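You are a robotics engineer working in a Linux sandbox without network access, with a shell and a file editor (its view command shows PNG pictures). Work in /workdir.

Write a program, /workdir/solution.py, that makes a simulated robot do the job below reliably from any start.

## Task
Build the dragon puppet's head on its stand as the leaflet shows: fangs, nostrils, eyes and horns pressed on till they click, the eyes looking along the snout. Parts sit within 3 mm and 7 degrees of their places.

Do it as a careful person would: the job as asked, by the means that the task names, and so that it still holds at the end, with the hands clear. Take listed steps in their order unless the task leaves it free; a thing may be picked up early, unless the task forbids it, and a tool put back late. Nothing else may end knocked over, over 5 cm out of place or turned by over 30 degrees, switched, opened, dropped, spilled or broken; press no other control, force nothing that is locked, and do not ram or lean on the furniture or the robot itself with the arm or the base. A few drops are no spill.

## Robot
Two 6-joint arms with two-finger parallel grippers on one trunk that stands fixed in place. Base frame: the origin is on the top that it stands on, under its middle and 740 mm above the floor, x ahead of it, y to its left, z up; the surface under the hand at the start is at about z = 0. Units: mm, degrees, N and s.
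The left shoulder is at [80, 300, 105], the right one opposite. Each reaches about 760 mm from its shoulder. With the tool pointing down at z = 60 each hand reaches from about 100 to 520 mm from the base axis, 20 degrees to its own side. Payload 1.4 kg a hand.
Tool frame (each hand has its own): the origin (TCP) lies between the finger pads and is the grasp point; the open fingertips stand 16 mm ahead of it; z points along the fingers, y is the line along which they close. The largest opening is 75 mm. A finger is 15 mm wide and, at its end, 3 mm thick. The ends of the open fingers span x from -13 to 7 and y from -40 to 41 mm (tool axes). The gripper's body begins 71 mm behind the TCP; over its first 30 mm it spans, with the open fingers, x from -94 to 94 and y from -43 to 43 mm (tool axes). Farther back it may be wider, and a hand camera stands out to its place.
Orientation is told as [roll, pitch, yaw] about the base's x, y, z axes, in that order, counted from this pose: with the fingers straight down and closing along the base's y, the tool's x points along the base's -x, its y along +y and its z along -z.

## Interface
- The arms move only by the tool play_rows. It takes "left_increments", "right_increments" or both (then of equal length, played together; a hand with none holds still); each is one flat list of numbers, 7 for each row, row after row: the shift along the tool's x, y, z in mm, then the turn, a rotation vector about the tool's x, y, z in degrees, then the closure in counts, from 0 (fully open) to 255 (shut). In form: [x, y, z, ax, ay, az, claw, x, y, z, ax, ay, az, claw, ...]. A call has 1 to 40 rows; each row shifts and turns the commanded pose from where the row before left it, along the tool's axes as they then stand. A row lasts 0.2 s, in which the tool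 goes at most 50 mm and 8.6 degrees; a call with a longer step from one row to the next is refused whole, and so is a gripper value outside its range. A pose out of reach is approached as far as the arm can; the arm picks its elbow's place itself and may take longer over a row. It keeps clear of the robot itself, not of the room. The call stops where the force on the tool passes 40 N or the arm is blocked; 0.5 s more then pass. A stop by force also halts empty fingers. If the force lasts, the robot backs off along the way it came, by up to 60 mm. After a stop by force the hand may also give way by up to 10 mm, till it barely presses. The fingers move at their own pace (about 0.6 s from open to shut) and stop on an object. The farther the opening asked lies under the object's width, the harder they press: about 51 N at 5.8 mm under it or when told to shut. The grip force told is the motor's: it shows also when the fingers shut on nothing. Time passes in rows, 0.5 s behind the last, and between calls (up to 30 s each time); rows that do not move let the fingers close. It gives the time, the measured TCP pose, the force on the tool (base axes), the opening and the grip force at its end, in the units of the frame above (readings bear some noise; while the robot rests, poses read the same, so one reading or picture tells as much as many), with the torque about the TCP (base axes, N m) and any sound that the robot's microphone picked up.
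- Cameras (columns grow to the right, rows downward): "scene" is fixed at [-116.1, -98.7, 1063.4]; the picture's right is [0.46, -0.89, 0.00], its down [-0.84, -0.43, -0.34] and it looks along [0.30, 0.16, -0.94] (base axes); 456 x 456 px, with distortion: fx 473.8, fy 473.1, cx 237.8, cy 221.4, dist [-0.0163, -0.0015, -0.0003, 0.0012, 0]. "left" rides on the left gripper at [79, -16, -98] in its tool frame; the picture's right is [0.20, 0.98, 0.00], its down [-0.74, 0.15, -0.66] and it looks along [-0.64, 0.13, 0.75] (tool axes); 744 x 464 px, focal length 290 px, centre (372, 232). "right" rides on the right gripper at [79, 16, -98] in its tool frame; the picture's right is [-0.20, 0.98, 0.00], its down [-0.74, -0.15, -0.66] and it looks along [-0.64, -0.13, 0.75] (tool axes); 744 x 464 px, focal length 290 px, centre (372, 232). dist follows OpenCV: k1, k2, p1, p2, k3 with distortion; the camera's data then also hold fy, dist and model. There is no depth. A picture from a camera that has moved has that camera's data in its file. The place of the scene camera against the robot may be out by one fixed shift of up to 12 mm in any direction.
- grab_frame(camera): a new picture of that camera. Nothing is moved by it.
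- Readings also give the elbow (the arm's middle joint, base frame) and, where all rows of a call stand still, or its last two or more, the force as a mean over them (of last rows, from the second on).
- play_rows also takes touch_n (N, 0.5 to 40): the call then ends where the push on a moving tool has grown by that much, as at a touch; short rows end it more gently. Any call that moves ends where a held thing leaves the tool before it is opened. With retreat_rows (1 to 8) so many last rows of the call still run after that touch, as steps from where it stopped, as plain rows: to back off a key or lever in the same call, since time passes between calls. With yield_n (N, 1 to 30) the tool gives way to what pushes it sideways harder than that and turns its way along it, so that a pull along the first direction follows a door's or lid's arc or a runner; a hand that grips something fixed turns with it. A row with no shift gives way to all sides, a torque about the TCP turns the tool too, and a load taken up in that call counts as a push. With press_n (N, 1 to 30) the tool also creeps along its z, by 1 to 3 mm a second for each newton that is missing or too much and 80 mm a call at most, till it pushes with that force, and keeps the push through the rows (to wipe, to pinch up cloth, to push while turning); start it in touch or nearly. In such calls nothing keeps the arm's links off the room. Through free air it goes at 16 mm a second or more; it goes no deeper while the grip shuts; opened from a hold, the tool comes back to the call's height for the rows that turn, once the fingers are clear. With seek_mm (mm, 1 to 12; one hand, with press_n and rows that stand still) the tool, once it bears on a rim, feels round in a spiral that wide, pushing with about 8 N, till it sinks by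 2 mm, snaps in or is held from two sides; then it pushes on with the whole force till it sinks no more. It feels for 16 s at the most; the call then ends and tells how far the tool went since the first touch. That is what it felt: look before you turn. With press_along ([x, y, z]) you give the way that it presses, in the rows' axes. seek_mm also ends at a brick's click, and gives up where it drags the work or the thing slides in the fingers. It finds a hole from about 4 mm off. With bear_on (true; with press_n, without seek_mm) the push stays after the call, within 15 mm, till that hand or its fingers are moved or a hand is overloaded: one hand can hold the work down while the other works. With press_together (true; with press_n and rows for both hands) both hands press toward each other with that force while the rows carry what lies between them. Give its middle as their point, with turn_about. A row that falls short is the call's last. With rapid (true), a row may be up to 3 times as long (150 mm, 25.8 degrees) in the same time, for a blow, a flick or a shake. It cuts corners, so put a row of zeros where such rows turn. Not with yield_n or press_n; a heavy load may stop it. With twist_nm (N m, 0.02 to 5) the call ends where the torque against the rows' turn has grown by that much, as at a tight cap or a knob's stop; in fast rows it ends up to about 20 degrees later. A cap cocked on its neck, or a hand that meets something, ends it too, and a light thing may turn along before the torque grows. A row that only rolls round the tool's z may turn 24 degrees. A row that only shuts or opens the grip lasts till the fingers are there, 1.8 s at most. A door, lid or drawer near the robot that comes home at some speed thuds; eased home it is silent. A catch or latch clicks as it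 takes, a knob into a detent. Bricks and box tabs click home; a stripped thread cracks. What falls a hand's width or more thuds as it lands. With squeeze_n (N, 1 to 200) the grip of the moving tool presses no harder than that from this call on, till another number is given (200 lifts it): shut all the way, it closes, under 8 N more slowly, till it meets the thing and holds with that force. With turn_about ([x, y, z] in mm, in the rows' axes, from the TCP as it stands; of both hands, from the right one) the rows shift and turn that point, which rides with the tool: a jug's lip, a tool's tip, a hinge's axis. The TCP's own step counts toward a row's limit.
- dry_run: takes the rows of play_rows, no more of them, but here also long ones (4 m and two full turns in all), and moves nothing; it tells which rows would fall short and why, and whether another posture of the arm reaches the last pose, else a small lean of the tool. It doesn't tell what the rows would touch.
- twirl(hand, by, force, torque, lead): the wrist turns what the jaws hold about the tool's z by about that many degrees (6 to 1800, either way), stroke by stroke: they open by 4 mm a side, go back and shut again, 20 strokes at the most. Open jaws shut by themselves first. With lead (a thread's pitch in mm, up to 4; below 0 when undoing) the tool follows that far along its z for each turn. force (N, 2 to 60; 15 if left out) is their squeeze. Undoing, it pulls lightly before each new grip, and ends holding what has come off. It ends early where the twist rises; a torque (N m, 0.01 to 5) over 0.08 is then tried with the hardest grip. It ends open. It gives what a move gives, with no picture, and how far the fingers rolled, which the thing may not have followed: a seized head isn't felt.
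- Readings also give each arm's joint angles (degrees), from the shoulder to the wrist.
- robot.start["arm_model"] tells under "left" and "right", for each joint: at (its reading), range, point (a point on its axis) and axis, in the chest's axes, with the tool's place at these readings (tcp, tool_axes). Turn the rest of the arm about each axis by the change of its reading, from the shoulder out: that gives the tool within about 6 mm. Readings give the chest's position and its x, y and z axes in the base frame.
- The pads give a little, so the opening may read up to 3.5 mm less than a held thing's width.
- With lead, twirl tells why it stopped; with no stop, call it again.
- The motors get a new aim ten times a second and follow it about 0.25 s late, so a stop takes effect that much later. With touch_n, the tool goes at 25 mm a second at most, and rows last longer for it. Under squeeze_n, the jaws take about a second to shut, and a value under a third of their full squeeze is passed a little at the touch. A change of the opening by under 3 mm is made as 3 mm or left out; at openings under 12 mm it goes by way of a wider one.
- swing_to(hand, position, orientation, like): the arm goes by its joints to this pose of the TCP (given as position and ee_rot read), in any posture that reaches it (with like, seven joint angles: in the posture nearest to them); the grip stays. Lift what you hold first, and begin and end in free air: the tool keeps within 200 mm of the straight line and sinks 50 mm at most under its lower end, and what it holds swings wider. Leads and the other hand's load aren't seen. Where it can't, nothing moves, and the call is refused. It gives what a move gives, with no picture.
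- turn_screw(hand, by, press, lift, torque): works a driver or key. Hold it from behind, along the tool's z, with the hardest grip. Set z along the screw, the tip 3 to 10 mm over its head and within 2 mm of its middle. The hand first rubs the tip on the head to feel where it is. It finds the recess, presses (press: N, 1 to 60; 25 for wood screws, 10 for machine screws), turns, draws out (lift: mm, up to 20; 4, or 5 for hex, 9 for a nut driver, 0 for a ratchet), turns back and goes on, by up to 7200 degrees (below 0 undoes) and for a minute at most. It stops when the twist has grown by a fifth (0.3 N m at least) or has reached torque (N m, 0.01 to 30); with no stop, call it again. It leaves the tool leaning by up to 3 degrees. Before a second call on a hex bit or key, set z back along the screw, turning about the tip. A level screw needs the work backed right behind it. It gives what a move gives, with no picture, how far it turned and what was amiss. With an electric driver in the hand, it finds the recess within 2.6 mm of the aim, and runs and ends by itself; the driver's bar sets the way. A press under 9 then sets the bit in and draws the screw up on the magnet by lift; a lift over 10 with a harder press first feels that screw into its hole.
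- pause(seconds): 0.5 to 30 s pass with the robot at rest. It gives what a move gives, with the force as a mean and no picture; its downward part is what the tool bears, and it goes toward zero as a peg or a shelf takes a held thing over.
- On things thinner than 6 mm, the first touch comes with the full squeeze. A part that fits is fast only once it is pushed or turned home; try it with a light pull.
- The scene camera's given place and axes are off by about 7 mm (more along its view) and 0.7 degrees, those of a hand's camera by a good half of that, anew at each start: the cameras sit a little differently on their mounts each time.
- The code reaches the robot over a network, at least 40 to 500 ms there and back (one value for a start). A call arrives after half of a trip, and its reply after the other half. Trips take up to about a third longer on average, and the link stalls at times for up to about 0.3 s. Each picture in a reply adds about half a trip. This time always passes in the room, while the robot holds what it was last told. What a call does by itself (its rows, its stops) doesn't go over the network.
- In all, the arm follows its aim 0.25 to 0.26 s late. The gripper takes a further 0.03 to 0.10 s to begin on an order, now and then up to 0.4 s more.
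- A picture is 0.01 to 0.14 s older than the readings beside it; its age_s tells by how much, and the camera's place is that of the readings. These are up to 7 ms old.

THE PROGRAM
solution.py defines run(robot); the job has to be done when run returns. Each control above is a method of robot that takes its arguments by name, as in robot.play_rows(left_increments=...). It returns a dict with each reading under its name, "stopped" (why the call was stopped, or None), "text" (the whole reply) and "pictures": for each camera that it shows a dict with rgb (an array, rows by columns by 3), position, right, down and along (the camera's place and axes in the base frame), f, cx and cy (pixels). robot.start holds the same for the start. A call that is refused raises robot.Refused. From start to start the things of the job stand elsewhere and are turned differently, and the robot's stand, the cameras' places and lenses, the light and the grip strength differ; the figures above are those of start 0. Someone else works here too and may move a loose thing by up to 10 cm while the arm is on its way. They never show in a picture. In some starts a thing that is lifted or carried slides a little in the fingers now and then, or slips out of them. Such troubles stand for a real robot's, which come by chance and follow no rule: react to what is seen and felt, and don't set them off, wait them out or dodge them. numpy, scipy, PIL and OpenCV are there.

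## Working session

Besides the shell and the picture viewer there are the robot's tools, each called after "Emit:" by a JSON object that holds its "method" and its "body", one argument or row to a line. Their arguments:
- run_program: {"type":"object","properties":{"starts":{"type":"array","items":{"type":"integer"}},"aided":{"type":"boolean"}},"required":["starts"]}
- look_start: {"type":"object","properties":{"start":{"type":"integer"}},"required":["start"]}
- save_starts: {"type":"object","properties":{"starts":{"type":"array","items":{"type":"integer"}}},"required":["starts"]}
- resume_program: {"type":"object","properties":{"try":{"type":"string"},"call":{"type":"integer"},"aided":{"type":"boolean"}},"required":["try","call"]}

Start 0 reads:
t: 0.0
left_position: [397.8, 296.8, 103.2]
left_ee_rot: [-0.3, 1.2, 0.0]
left_contact_force: [-0.5, -0.2, -0.4]
left_moment: [-0.02, 0.03, 0.04]
left_opening: 75.1
left_gripper_force: 0.1
left_joint angles: [0.4, 25.7, 0.0, 78.2, 77.3, 89.7, 0.3]
left_elbow: [193.9, 299.0, 343.0]
right_position: [398.1, -297.2, 118.3]
right_ee_rot: [0.1, 1.8, -0.4]
right_contact_force: [-0.7, -0.3, -0.8]
right_moment: [0.03, 0.0, 0.03]
right_opening: 75.1
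right_gripper_force: 0.1
right_joint angles: [0.3, 26.5, 0.0, 73.6, 81.7, 89.9, 0.8]
right_elbow: [197.9, -299.1, 341.0]
chest position: [-0.1, -0.1, 104.9]
chest axes: [[1.0, 0.0, 0.0], [0.0, 1.0, 0.0], [0.0, 0.0, 1.0]]
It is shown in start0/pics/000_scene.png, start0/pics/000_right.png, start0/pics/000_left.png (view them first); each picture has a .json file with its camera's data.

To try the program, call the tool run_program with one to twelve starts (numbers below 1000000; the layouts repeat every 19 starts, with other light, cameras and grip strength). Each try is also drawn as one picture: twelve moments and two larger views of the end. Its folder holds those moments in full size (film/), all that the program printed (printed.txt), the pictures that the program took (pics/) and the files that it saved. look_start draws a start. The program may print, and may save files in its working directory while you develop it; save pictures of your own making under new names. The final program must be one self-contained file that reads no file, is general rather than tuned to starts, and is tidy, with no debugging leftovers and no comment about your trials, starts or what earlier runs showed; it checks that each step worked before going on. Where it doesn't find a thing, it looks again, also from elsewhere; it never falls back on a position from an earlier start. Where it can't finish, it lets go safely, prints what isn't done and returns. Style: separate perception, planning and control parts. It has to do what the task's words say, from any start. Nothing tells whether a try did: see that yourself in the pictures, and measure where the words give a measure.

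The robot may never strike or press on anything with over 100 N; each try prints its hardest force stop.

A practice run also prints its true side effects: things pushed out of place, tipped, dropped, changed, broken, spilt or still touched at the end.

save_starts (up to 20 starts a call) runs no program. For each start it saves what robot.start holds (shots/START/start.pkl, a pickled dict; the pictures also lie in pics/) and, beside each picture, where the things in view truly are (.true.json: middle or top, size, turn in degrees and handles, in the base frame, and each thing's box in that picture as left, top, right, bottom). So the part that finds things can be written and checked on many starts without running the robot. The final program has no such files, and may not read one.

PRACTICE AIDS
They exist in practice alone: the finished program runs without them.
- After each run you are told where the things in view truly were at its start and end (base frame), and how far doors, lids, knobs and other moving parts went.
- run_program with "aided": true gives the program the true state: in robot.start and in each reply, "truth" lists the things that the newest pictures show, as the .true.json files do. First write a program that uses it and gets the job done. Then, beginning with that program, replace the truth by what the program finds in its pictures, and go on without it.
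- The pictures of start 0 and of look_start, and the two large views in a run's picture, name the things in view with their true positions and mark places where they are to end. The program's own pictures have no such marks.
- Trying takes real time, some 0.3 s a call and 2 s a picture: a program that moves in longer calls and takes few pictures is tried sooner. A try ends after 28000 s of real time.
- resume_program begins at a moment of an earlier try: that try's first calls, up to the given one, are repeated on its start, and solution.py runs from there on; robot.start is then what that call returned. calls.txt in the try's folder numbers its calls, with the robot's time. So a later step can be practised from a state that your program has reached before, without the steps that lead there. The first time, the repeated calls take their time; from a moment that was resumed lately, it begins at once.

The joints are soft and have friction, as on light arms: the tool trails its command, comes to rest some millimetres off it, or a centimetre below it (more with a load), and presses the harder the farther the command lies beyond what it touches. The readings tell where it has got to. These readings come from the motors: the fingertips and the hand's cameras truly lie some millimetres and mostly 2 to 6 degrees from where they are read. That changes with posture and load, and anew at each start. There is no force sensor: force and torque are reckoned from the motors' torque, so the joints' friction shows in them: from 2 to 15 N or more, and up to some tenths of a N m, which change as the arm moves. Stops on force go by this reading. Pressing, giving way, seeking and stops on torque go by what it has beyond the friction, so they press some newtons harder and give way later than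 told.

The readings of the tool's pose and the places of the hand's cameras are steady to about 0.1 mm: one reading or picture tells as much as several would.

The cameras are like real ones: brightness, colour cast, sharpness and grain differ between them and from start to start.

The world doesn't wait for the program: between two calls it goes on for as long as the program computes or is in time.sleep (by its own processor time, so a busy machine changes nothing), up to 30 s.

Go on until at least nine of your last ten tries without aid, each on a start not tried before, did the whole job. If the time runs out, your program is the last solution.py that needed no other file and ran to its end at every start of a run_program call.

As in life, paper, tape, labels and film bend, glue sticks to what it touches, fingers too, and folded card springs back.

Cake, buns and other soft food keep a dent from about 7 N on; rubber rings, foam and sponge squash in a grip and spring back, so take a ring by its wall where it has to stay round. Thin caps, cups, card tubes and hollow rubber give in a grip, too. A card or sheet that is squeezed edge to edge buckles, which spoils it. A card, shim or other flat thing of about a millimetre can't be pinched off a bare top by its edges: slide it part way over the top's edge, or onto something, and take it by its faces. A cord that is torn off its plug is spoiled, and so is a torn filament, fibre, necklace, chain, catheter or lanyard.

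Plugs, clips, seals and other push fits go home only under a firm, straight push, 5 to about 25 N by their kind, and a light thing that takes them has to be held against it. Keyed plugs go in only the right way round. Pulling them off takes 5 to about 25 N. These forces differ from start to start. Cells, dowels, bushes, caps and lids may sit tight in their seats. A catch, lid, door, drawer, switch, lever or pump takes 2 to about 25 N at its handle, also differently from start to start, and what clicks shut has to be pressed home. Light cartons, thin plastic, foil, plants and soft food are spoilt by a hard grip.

```bash
cd /workdir; ls -laR . | head -50; cat start0/pics/*.json; nproc; free -g; python3 -c "import cv2, scipy, numpy; print(cv2.__version__, scipy.__version__, numpy.__version__)"
```

```text
.:
total 16
drwxr-xr-x  4 agent agent 4096 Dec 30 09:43 .
drwxr-xr-x 22 root  root  4096 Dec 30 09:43 ..
drwxr-xr-x  2 agent agent 4096 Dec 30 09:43 pics
drwxr-xr-x  3 agent agent 4096 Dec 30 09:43 start0

./pics:
total 8
drwxr-xr-x 2 agent agent 4096 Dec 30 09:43 .
drwxr-xr-x 4 agent agent 4096 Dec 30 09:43 ..

./start0:
total 12
drwxr-xr-x 3 agent agent 4096 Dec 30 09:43 .
drwxr-xr-x 4 agent agent 4096 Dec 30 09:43 ..
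drwxr-xr-x 2 agent agent 4096 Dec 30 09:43 pics

./start0/pics:
total 1224
drwxr-xr-x 2 agent agent   4096 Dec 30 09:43 .
drwxr-xr-x 3 agent agent   4096 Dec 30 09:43 ..
-rw-r--r-- 1 agent agent    193 Jan  1  1970 000_left.json
-rw-r--r-- 1 agent agent 376990 Jan  1  1970 000_left.png
-rw-r--r-- 1 agent agent    198 Jan  1  1970 000_right.json
-rw-r--r-- 1 agent agent 499319 Jan  1  1970 000_right.png
-rw-r--r-- 1 agent agent    274 Jan  1  1970 000_scene.json
-rw-r--r-- 1 agent agent 350028 Jan  1  1970 000_scene.png
{"position": [320.0, 282.4, 202.9], "right": [-0.202, 0.9793, -0.0011], "down": [0.7523, 0.156, 0.6401], "along": [0.627, 0.1285, -0.7683], "f": 289.6, "cx": 372.0, "cy": 232.0, "age_s": 0.022}{"position": [322.4, -280.8, 219.9], "right": [0.2106, 0.9776, -0.0057], "down": [0.7578, -0.1596, 0.6328], "along": [0.6176, -0.1375, -0.7743], "f": 289.6, "cx": 372.0, "cy": 232.0, "age_s": 0.033}{"position": [-116.1, -98.7, 1063.4], "right": [0.459, -0.8885, 0.0], "down": [-0.8362, -0.432, -0.338], "along": [0.3003, 0.1551, -0.9411], "f": 473.8, "cx": 237.8, "cy": 221.4, "fy": 473.1, "dist": [-0.0163, -0.0015, -0.0003, 0.0012, 0], "model": "radial", "age_s": 0.128}2
               total        used        free      shared  buff/cache   available
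Mem:               3           0           3           0           0           3
Swap:              0           0           0
4.12.0 1.16.1 2.3.5
```

View /workdir/start0/pics/000_scene.png

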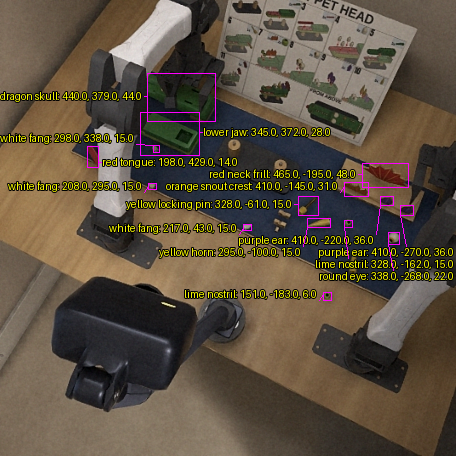

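View /workdir/start0/pics/000_right.png

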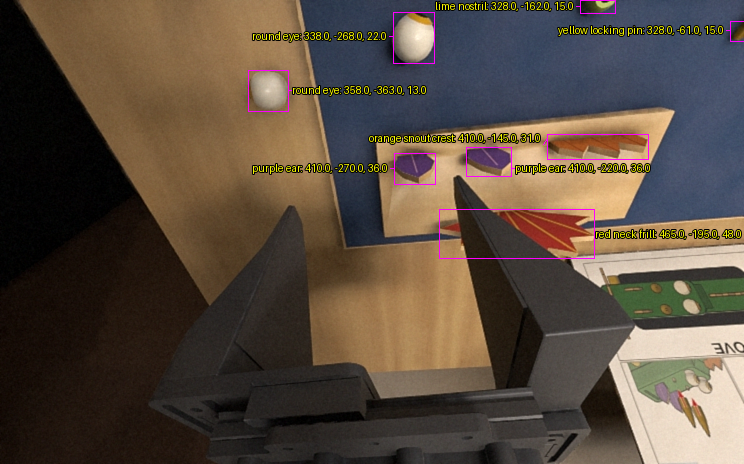

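View /workdir/start0/pics/000_left.png

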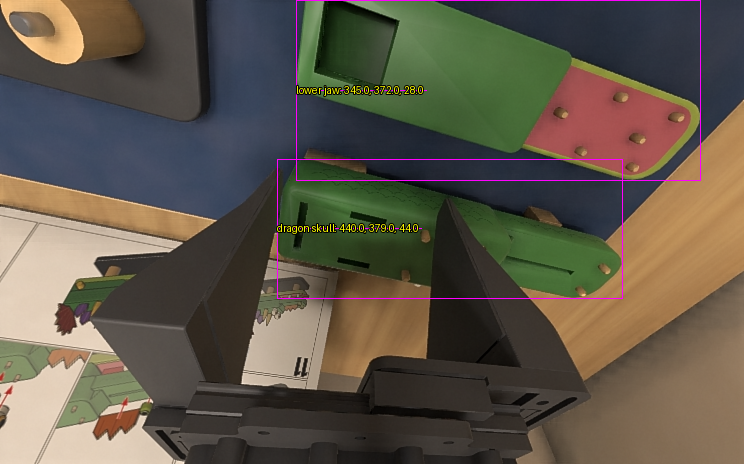

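Emit:
{"method": "save_starts", "body": {
  "starts": [0,1,2,3,4,5,6,7,8,9,10,11,12,13,14,15,16,17,18]
}}

```text
shots/0: start.pkl, pics/000_scene.true.json, pics/000_right.true.json, pics/000_left.true.json
shots/1: start.pkl, pics/000_scene.true.json, pics/000_right.true.json, pics/000_left.true.json
shots/2: start.pkl, pics/000_scene.true.json, pics/000_right.true.json, pics/000_left.true.json
shots/3: start.pkl, pics/000_scene.true.json, pics/000_right.true.json, pics/000_left.true.json
shots/4: start.pkl, pics/000_scene.true.json, pics/000_right.true.json, pics/000_left.true.json
shots/5: start.pkl, pics/000_scene.true.json, pics/000_right.true.json, pics/000_left.true.json
shots/6: start.pkl, pics/000_scene.true.json, pics/000_right.true.json, pics/000_left.true.json
shots/7: start.pkl, pics/000_scene.true.json, pics/000_right.true.json, pics/000_left.true.json
shots/8: start.pkl, pics/000_scene.true.json, pics/000_right.true.json, pics/000_left.true.json
shots/9: start.pkl, pics/000_scene.true.json, pics/000_right.true.json, pics/000_left.true.json
shots/10: start.pkl, pics/000_scene.true.json, pics/000_right.true.json, pics/000_left.true.json
shots/11: start.pkl, pics/000_scene.true.json, pics/000_right.true.json, pics/000_left.true.json
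shots/12: start.pkl, pics/000_scene.true.json, pics/000_right.true.json, pics/000_left.true.json
shots/13: start.pkl, pics/000_scene.true.json, pics/000_right.true.json, pics/000_left.true.json
shots/14: start.pkl, pics/000_scene.true.json, pics/000_right.true.json, pics/000_left.true.json
shots/15: start.pkl, pics/000_scene.true.json, pics/000_right.true.json, pics/000_left.true.json
shots/16: start.pkl, pics/000_scene.true.json, pics/000_right.true.json, pics/000_left.true.json
shots/17: start.pkl, pics/000_scene.true.json, pics/000_right.true.json, pics/000_left.true.json
shots/18: start.pkl, pics/000_scene.true.json, pics/000_right.true.json, pics/000_left.true.json
```

Emit:
{"method": "look_start", "body": {
  "start": 1
}}

```text
t: 0.0
left_position: [397.5, 297.5, 114.5]
left_ee_rot: [-0.1, 1.3, 0.1]
left_contact_force: [-0.2, 0.1, 0.6]
left_moment: [0.03, -0.02, 0.03]
left_opening: 74.9
left_gripper_force: 0.1
left_joint angles: [0.3, 25.8, 0.0, 75.5, 80.0, 89.9, 0.4]
left_elbow: [194.8, 299.2, 343.2]
right_position: [396.6, -297.5, 121.9]
right_ee_rot: [0.2, 2.0, 0.2]
right_contact_force: [0.4, 0.2, -0.3]
right_moment: [-0.04, 0.0, 0.02]
right_opening: 74.9
right_gripper_force: 0.1
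right_joint angles: [0.3, 26.4, 0.0, 73.1, 82.5, 89.8, 0.1]
right_elbow: [197.1, -299.1, 341.9]
chest position: [-0.1, 0.0, 104.8]
chest axes: [[1.0, 0.0, 0.0], [0.0, 1.0, 0.0], [0.0, 0.0, 1.0]]
pictures: runs/002_start1/pics/000_scene.png, runs/002_start1/pics/000_right.png, runs/002_start1/pics/000_left.png
```

```bash
cd /workdir; ls shots/0 shots/0/pics runs runs/*; python3 - <<'E'
import json,pickle
for c in ['scene','left','right']:
    d=json.load(open(f'shots/0/pics/000_{c}.true.json'))
    print(c)
    for t in (d if isinstance(d,list) else d.get('things',d)): print(t)
s=pickle.load(open('shots/0/start.pkl','rb'))
for k,v in s.items():
    if k!='pictures': print(k,':',v)
for k,v in s['pictures'].items(): print(k,{a:(b if a!='rgb' else b.shape) for a,b in v.items()})
E
```

```text
runs:
002_start1

runs/002_start1:
pics

shots/0:
pics
start.pkl

shots/0/pics:
000_left.json
000_left.png
000_left.true.json
000_right.json
000_right.png
000_right.true.json
000_scene.json
000_scene.png
000_scene.true.json
scene
{'name': 'lower jaw', 'centre': [345.0, 372.0, 28.0], 'size': [240.0, 52.0, 38.0], 'yaw': -90.0, 'tilt': 0, 'foot_top_z': [9.0, 47.0], 'box': [140, 112, 199, 155]}
{'name': 'red tongue', 'centre': [198.0, 429.0, 14.0], 'size': [124.0, 16.0, 10.0], 'yaw': -120.0, 'tilt': 13, 'foot_top_z': [0.0, 27.0], 'box': [87, 146, 98, 167]}
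{'name': 'dragon skull', 'centre': [440.0, 379.0, 44.0], 'size': [248.0, 56.0, 64.0], 'yaw': -90.0, 'tilt': 0, 'foot_top_z': [12.0, 76.0], 'box': [147, 73, 215, 121]}
{'name': 'yellow locking pin', 'centre': [328.0, -61.0, 15.0], 'size': [15.0, 63.0, 15.0], 'yaw': -108.0, 'tilt': 6, 'foot_top_z': [4.0, 26.0], 'box': [298, 196, 318, 215]}
{'name': 'orange snout crest', 'centre': [410.0, -145.0, 31.0], 'size': [56.0, 4.0, 38.0], 'yaw': -90.0, 'tilt': 0, 'foot_top_z': [12.0, 50.0], 'box': [344, 182, 368, 196]}
{'name': 'red neck frill', 'centre': [465.0, -195.0, 48.0], 'size': [113.0, 4.0, 72.0], 'yaw': -90.0, 'tilt': 0, 'foot_top_z': [12.0, 84.0], 'box': [362, 163, 408, 187]}
{'name': 'purple ear', 'centre': [410.0, -220.0, 36.0], 'size': [28.0, 4.0, 48.0], 'yaw': -90.0, 'tilt': 0, 'foot_top_z': [12.0, 60.0], 'box': [380, 196, 393, 205]}
{'name': 'purple ear', 'centre': [410.0, -270.0, 36.0], 'size': [28.0, 4.0, 48.0], 'yaw': -90.0, 'tilt': 0, 'foot_top_z': [12.0, 60.0], 'box': [400, 205, 413, 215]}
{'name': 'white fang', 'centre': [298.0, 338.0, 15.0], 'size': [12.0, 12.0, 18.0], 'yaw': -34.0, 'tilt': 90, 'foot_top_z': [7.0, 22.0], 'box': [153, 145, 159, 152]}
{'name': 'white fang', 'centre': [217.0, 43.0, 15.0], 'size': [12.0, 12.0, 18.0], 'yaw': 46.0, 'tilt': 90, 'foot_top_z': [7.0, 22.0], 'box': [243, 224, 251, 230]}
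{'name': 'white fang', 'centre': [208.0, 295.0, 15.0], 'size': [12.0, 12.0, 18.0], 'yaw': -4.0, 'tilt': 90, 'foot_top_z': [7.0, 22.0], 'box': [148, 183, 156, 189]}
{'name': 'lime nostril', 'centre': [151.0, -183.0, 6.0], 'size': [16.0, 16.0, 12.0], 'yaw': 71.0, 'tilt': 0, 'foot_top_z': [0.0, 12.0], 'box': [323, 292, 331, 300]}
{'name': 'round eye', 'centre': [358.0, -363.0, 13.0], 'size': [24.0, 24.0, 26.0], 'yaw': 84.0, 'tilt': 0, 'foot_top_z': [0.0, 27.0]}
{'name': 'yellow horn', 'centre': [295.0, -100.0, 15.0], 'size': [16.0, 16.0, 52.0], 'yaw': 65.0, 'tilt': 98, 'foot_top_z': [2.0, 29.0], 'box': [307, 218, 330, 227]}
{'name': 'lime nostril', 'centre': [328.0, -162.0, 15.0], 'size': [16.0, 16.0, 12.0], 'yaw': 37.0, 'tilt': 0, 'foot_top_z': [9.0, 21.0], 'box': [344, 220, 352, 227]}
{'name': 'round eye', 'centre': [338.0, -268.0, 22.0], 'size': [24.0, 24.0, 26.0], 'yaw': -21.0, 'tilt': 0, 'foot_top_z': [9.0, 36.0], 'box': [388, 232, 399, 244]}
left
{'name': 'lower jaw', 'centre': [345.0, 372.0, 28.0], 'size': [240.0, 52.0, 38.0], 'yaw': -90.0, 'tilt': 0, 'foot_top_z': [9.0, 47.0], 'box': [296, 0, 700, 180]}
{'name': 'red tongue', 'centre': [198.0, 429.0, 14.0], 'size': [124.0, 16.0, 10.0], 'yaw': -120.0, 'tilt': 13, 'foot_top_z': [0.0, 27.0]}
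{'name': 'dragon skull', 'centre': [440.0, 379.0, 44.0], 'size': [248.0, 56.0, 64.0], 'yaw': -90.0, 'tilt': 0, 'foot_top_z': [12.0, 76.0], 'box': [277, 159, 622, 298]}
{'name': 'yellow locking pin', 'centre': [328.0, -61.0, 15.0], 'size': [15.0, 63.0, 15.0], 'yaw': -108.0, 'tilt': 6, 'foot_top_z': [4.0, 26.0]}
{'name': 'orange snout crest', 'centre': [410.0, -145.0, 31.0], 'size': [56.0, 4.0, 38.0], 'yaw': -90.0, 'tilt': 0, 'foot_top_z': [12.0, 50.0]}
{'name': 'red neck frill', 'centre': [465.0, -195.0, 48.0], 'size': [113.0, 4.0, 72.0], 'yaw': -90.0, 'tilt': 0, 'foot_top_z': [12.0, 84.0]}
{'name': 'purple ear', 'centre': [410.0, -220.0, 36.0], 'size': [28.0, 4.0, 48.0], 'yaw': -90.0, 'tilt': 0, 'foot_top_z': [12.0, 60.0]}
{'name': 'purple ear', 'centre': [410.0, -270.0, 36.0], 'size': [28.0, 4.0, 48.0], 'yaw': -90.0, 'tilt': 0, 'foot_top_z': [12.0, 60.0]}
{'name': 'white fang', 'centre': [298.0, 338.0, 15.0], 'size': [12.0, 12.0, 18.0], 'yaw': -34.0, 'tilt': 90, 'foot_top_z': [7.0, 22.0]}
{'name': 'white fang', 'centre': [217.0, 43.0, 15.0], 'size': [12.0, 12.0, 18.0], 'yaw': 46.0, 'tilt': 90, 'foot_top_z': [7.0, 22.0]}
{'name': 'white fang', 'centre': [208.0, 295.0, 15.0], 'size': [12.0, 12.0, 18.0], 'yaw': -4.0, 'tilt': 90, 'foot_top_z': [7.0, 22.0]}
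{'name': 'lime nostril', 'centre': [151.0, -183.0, 6.0], 'size': [16.0, 16.0, 12.0], 'yaw': 71.0, 'tilt': 0, 'foot_top_z': [0.0, 12.0]}
{'name': 'round eye', 'centre': [358.0, -363.0, 13.0], 'size': [24.0, 24.0, 26.0], 'yaw': 84.0, 'tilt': 0, 'foot_top_z': [0.0, 27.0]}
{'name': 'yellow horn', 'centre': [295.0, -100.0, 15.0], 'size': [16.0, 16.0, 52.0], 'yaw': 65.0, 'tilt': 98, 'foot_top_z': [2.0, 29.0]}
{'name': 'lime nostril', 'centre': [328.0, -162.0, 15.0], 'size': [16.0, 16.0, 12.0], 'yaw': 37.0, 'tilt': 0, 'foot_top_z': [9.0, 21.0]}
{'name': 'round eye', 'centre': [338.0, -268.0, 22.0], 'size': [24.0, 24.0, 26.0], 'yaw': -21.0, 'tilt': 0, 'foot_top_z': [9.0, 36.0]}
right
{'name': 'lower jaw', 'centre': [345.0, 372.0, 28.0], 'size': [240.0, 52.0, 38.0], 'yaw': -90.0, 'tilt': 0, 'foot_top_z': [9.0, 47.0]}
{'name': 'red tongue', 'centre': [198.0, 429.0, 14.0], 'size': [124.0, 16.0, 10.0], 'yaw': -120.0, 'tilt': 13, 'foot_top_z': [0.0, 27.0]}
{'name': 'dragon skull', 'centre': [440.0, 379.0, 44.0], 'size': [248.0, 56.0, 64.0], 'yaw': -90.0, 'tilt': 0, 'foot_top_z': [12.0, 76.0]}
{'name': 'yellow locking pin', 'centre': [328.0, -61.0, 15.0], 'size': [15.0, 63.0, 15.0], 'yaw': -108.0, 'tilt': 6, 'foot_top_z': [4.0, 26.0], 'box': [730, 21, 744, 41]}
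{'name': 'orange snout crest', 'centre': [410.0, -145.0, 31.0], 'size': [56.0, 4.0, 38.0], 'yaw': -90.0, 'tilt': 0, 'foot_top_z': [12.0, 50.0], 'box': [547, 134, 648, 159]}
{'name': 'red neck frill', 'centre': [465.0, -195.0, 48.0], 'size': [113.0, 4.0, 72.0], 'yaw': -90.0, 'tilt': 0, 'foot_top_z': [12.0, 84.0], 'box': [439, 209, 594, 258]}
{'name': 'purple ear', 'centre': [410.0, -220.0, 36.0], 'size': [28.0, 4.0, 48.0], 'yaw': -90.0, 'tilt': 0, 'foot_top_z': [12.0, 60.0], 'box': [466, 147, 511, 176]}
{'name': 'purple ear', 'centre': [410.0, -270.0, 36.0], 'size': [28.0, 4.0, 48.0], 'yaw': -90.0, 'tilt': 0, 'foot_top_z': [12.0, 60.0], 'box': [394, 153, 435, 184]}
{'name': 'white fang', 'centre': [298.0, 338.0, 15.0], 'size': [12.0, 12.0, 18.0], 'yaw': -34.0, 'tilt': 90, 'foot_top_z': [7.0, 22.0]}
{'name': 'white fang', 'centre': [217.0, 43.0, 15.0], 'size': [12.0, 12.0, 18.0], 'yaw': 46.0, 'tilt': 90, 'foot_top_z': [7.0, 22.0]}
{'name': 'white fang', 'centre': [208.0, 295.0, 15.0], 'size': [12.0, 12.0, 18.0], 'yaw': -4.0, 'tilt': 90, 'foot_top_z': [7.0, 22.0]}
{'name': 'lime nostril', 'centre': [151.0, -183.0, 6.0], 'size': [16.0, 16.0, 12.0], 'yaw': 71.0, 'tilt': 0, 'foot_top_z': [0.0, 12.0]}
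{'name': 'round eye', 'centre': [358.0, -363.0, 13.0], 'size': [24.0, 24.0, 26.0], 'yaw': 84.0, 'tilt': 0, 'foot_top_z': [0.0, 27.0], 'box': [248, 70, 288, 111]}
{'name': 'yellow horn', 'centre': [295.0, -100.0, 15.0], 'size': [16.0, 16.0, 52.0], 'yaw': 65.0, 'tilt': 98, 'foot_top_z': [2.0, 29.0]}
{'name': 'lime nostril', 'centre': [328.0, -162.0, 15.0], 'size': [16.0, 16.0, 12.0], 'yaw': 37.0, 'tilt': 0, 'foot_top_z': [9.0, 21.0], 'box': [580, 0, 615, 13]}
{'name': 'round eye', 'centre': [338.0, -268.0, 22.0], 'size': [24.0, 24.0, 26.0], 'yaw': -21.0, 'tilt': 0, 'foot_top_z': [9.0, 36.0], 'box': [393, 12, 434, 63]}
stopped : None
text : t: 0.0
left_position: [397.8, 296.8, 103.2]
left_ee_rot: [-0.3, 1.2, 0.0]
left_contact_force: [-0.5, -0.2, -0.4]
left_moment: [-0.02, 0.03, 0.04]
left_opening: 75.1
left_gripper_force: 0.1
left_joint angles: [0.4, 25.7, 0.0, 78.2, 77.3, 89.7, 0.3]
left_elbow: [193.9, 299.0, 343.0]
right_position: [398.1, -297.2, 118.3]
right_ee_rot: [0.1, 1.8, -0.4]
right_contact_force: [-0.7, -0.3, -0.8]
right_moment: [0.03, 0.0, 0.03]
right_opening: 75.1
right_gripper_force: 0.1
right_joint angles: [0.3, 26.5, 0.0, 73.6, 81.7, 89.9, 0.8]
right_elbow: [197.9, -299.1, 341.0]
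chest position: [-0.1, -0.1, 104.9]
chest axes: [[1.0, 0.0, 0.0], [0.0, 1.0, 0.0], [0.0, 0.0, 1.0]]
t : 0.0
left_position : [397.8, 296.8, 103.2]
left_ee_rot : [-0.3, 1.2, 0.0]
left_contact_force : [-0.5, -0.2, -0.4]
left_moment : [-0.02, 0.03, 0.04]
left_opening : 75.1
left_gripper_force : 0.1
left_joint angles : [0.4, 25.7, 0.0, 78.2, 77.3, 89.7, 0.3]
left_elbow : [193.9, 299.0, 343.0]
right_position : [398.1, -297.2, 118.3]
right_ee_rot : [0.1, 1.8, -0.4]
right_contact_force : [-0.7, -0.3, -0.8]
right_moment : [0.03, 0.0, 0.03]
right_opening : 75.1
right_gripper_force : 0.1
right_joint angles : [0.3, 26.5, 0.0, 73.6, 81.7, 89.9, 0.8]
right_elbow : [197.9, -299.1, 341.0]
chest position : [-0.1, -0.1, 104.9]
chest axes : [[1.0, 0.0, 0.0], [0.0, 1.0, 0.0], [0.0, 0.0, 1.0]]
arm_model : {'left': {'at': [0.37, 25.7, 0.0, 78.17, 77.33, 89.68, 0.32], 'range': [[-148.0, 173.0], [-88.0, 118.0], [0.0, 0.0], [2.0, 175.0], [-88.0, 88.0], [2.0, 178.0], [-118.0, 118.0]], 'point': [[60.0, 300.0, -40.9], [80.0, 299.8, 0.0], [80.0, 299.8, 0.0], [194.5, 299.1, 237.9], [446.7, 297.5, 237.4], [484.7, 297.3, 162.6], [444.4, 297.4, 128.1]], 'axis': [[0.0, 0.0, -1.0], [0.0064, 1.0, 0.0], [0.0, 0.0, 0.0], [0.0064, 1.0, 0.0], [0.0064, 1.0, 0.0], [0.9998, -0.0064, -0.021], [0.0211, 0.0054, 0.9998]], 'slides': [False, False, False, False, False, False, False], 'tcp': [397.7, 296.7, -1.9], 'tool_axes': [[-0.9998, 0.0008, 0.0211], [0.0007, 1.0, -0.0054], [-0.0211, -0.0054, -0.9998]]}, 'right': {'at': [0.34, 26.54, 0.0, 73.62, 81.66, 89.91, 0.79], 'range': [[-148.0, 173.0], [-88.0, 118.0], [0.0, 0.0], [2.0, 175.0], [-88.0, 88.0], [2.0, 178.0], [-118.0, 118.0]], 'point': [[60.0, -300.0, -40.9], [80.0, -299.9, 0.0], [80.0, -299.9, 0.0], [197.9, -299.1, 236.2], [449.7, -297.6, 252.1], [486.8, -297.4,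 176.8], [446.2, -297.6, 142.8]], 'axis': [[0.0, 0.0, 1.0], [-0.006, 1.0, 0.0], [0.0, 0.0, 0.0], [-0.006, 1.0, 0.0], [-0.006, 1.0, 0.0], [-0.9995, -0.006, 0.0318], [-0.0318, 0.0013, -0.9995]], 'slides': [False, False, False, False, False, False, False], 'tcp': [398.1, -297.1, 13.3], 'tool_axes': [[-0.9995, 0.0078, 0.0318], [0.0079, 1.0, 0.0011], [-0.0318, 0.0013, -0.9995]]}}
scene {'position': array([-116.1,  -98.7, 1063.4]), 'right': array([ 0.459 , -0.8885,  0.    ]), 'down': array([-0.8362, -0.432 , -0.338 ]), 'along': array([ 0.3003,  0.1551, -0.9411]), 'f': 473.8, 'cx': 237.8, 'cy': 221.4, 'fy': 473.1, 'dist': array([-0.0163, -0.0015, -0.0003,  0.0012,  0.    ]), 'model': 'radial', 'age_s': 0.128, 'rgb': (456, 456, 3)}
right {'position': array([ 322.4, -280.8,  219.9]), 'right': array([ 0.2106,  0.9776, -0.0057]), 'down': array([ 0.7578, -0.1596,  0.6328]), 'along': array([ 0.6176, -0.1375, -0.7743]), 'f': 289.6, 'cx': 372.0, 'cy': 232.0, 'age_s': 0.033, 'rgb': (464, 744, 3)}
left {'position': array([320. , 282.4, 202.9]), 'right': array([-0.202 ,  0.9793, -0.0011]), 'down': array([0.7523, 0.156 , 0.6401]), 'along': array([ 0.627 ,  0.1285, -0.7683]), 'f': 289.6, 'cx': 372.0, 'cy': 232.0, 'age_s': 0.022, 'rgb': (464, 744, 3)}
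```

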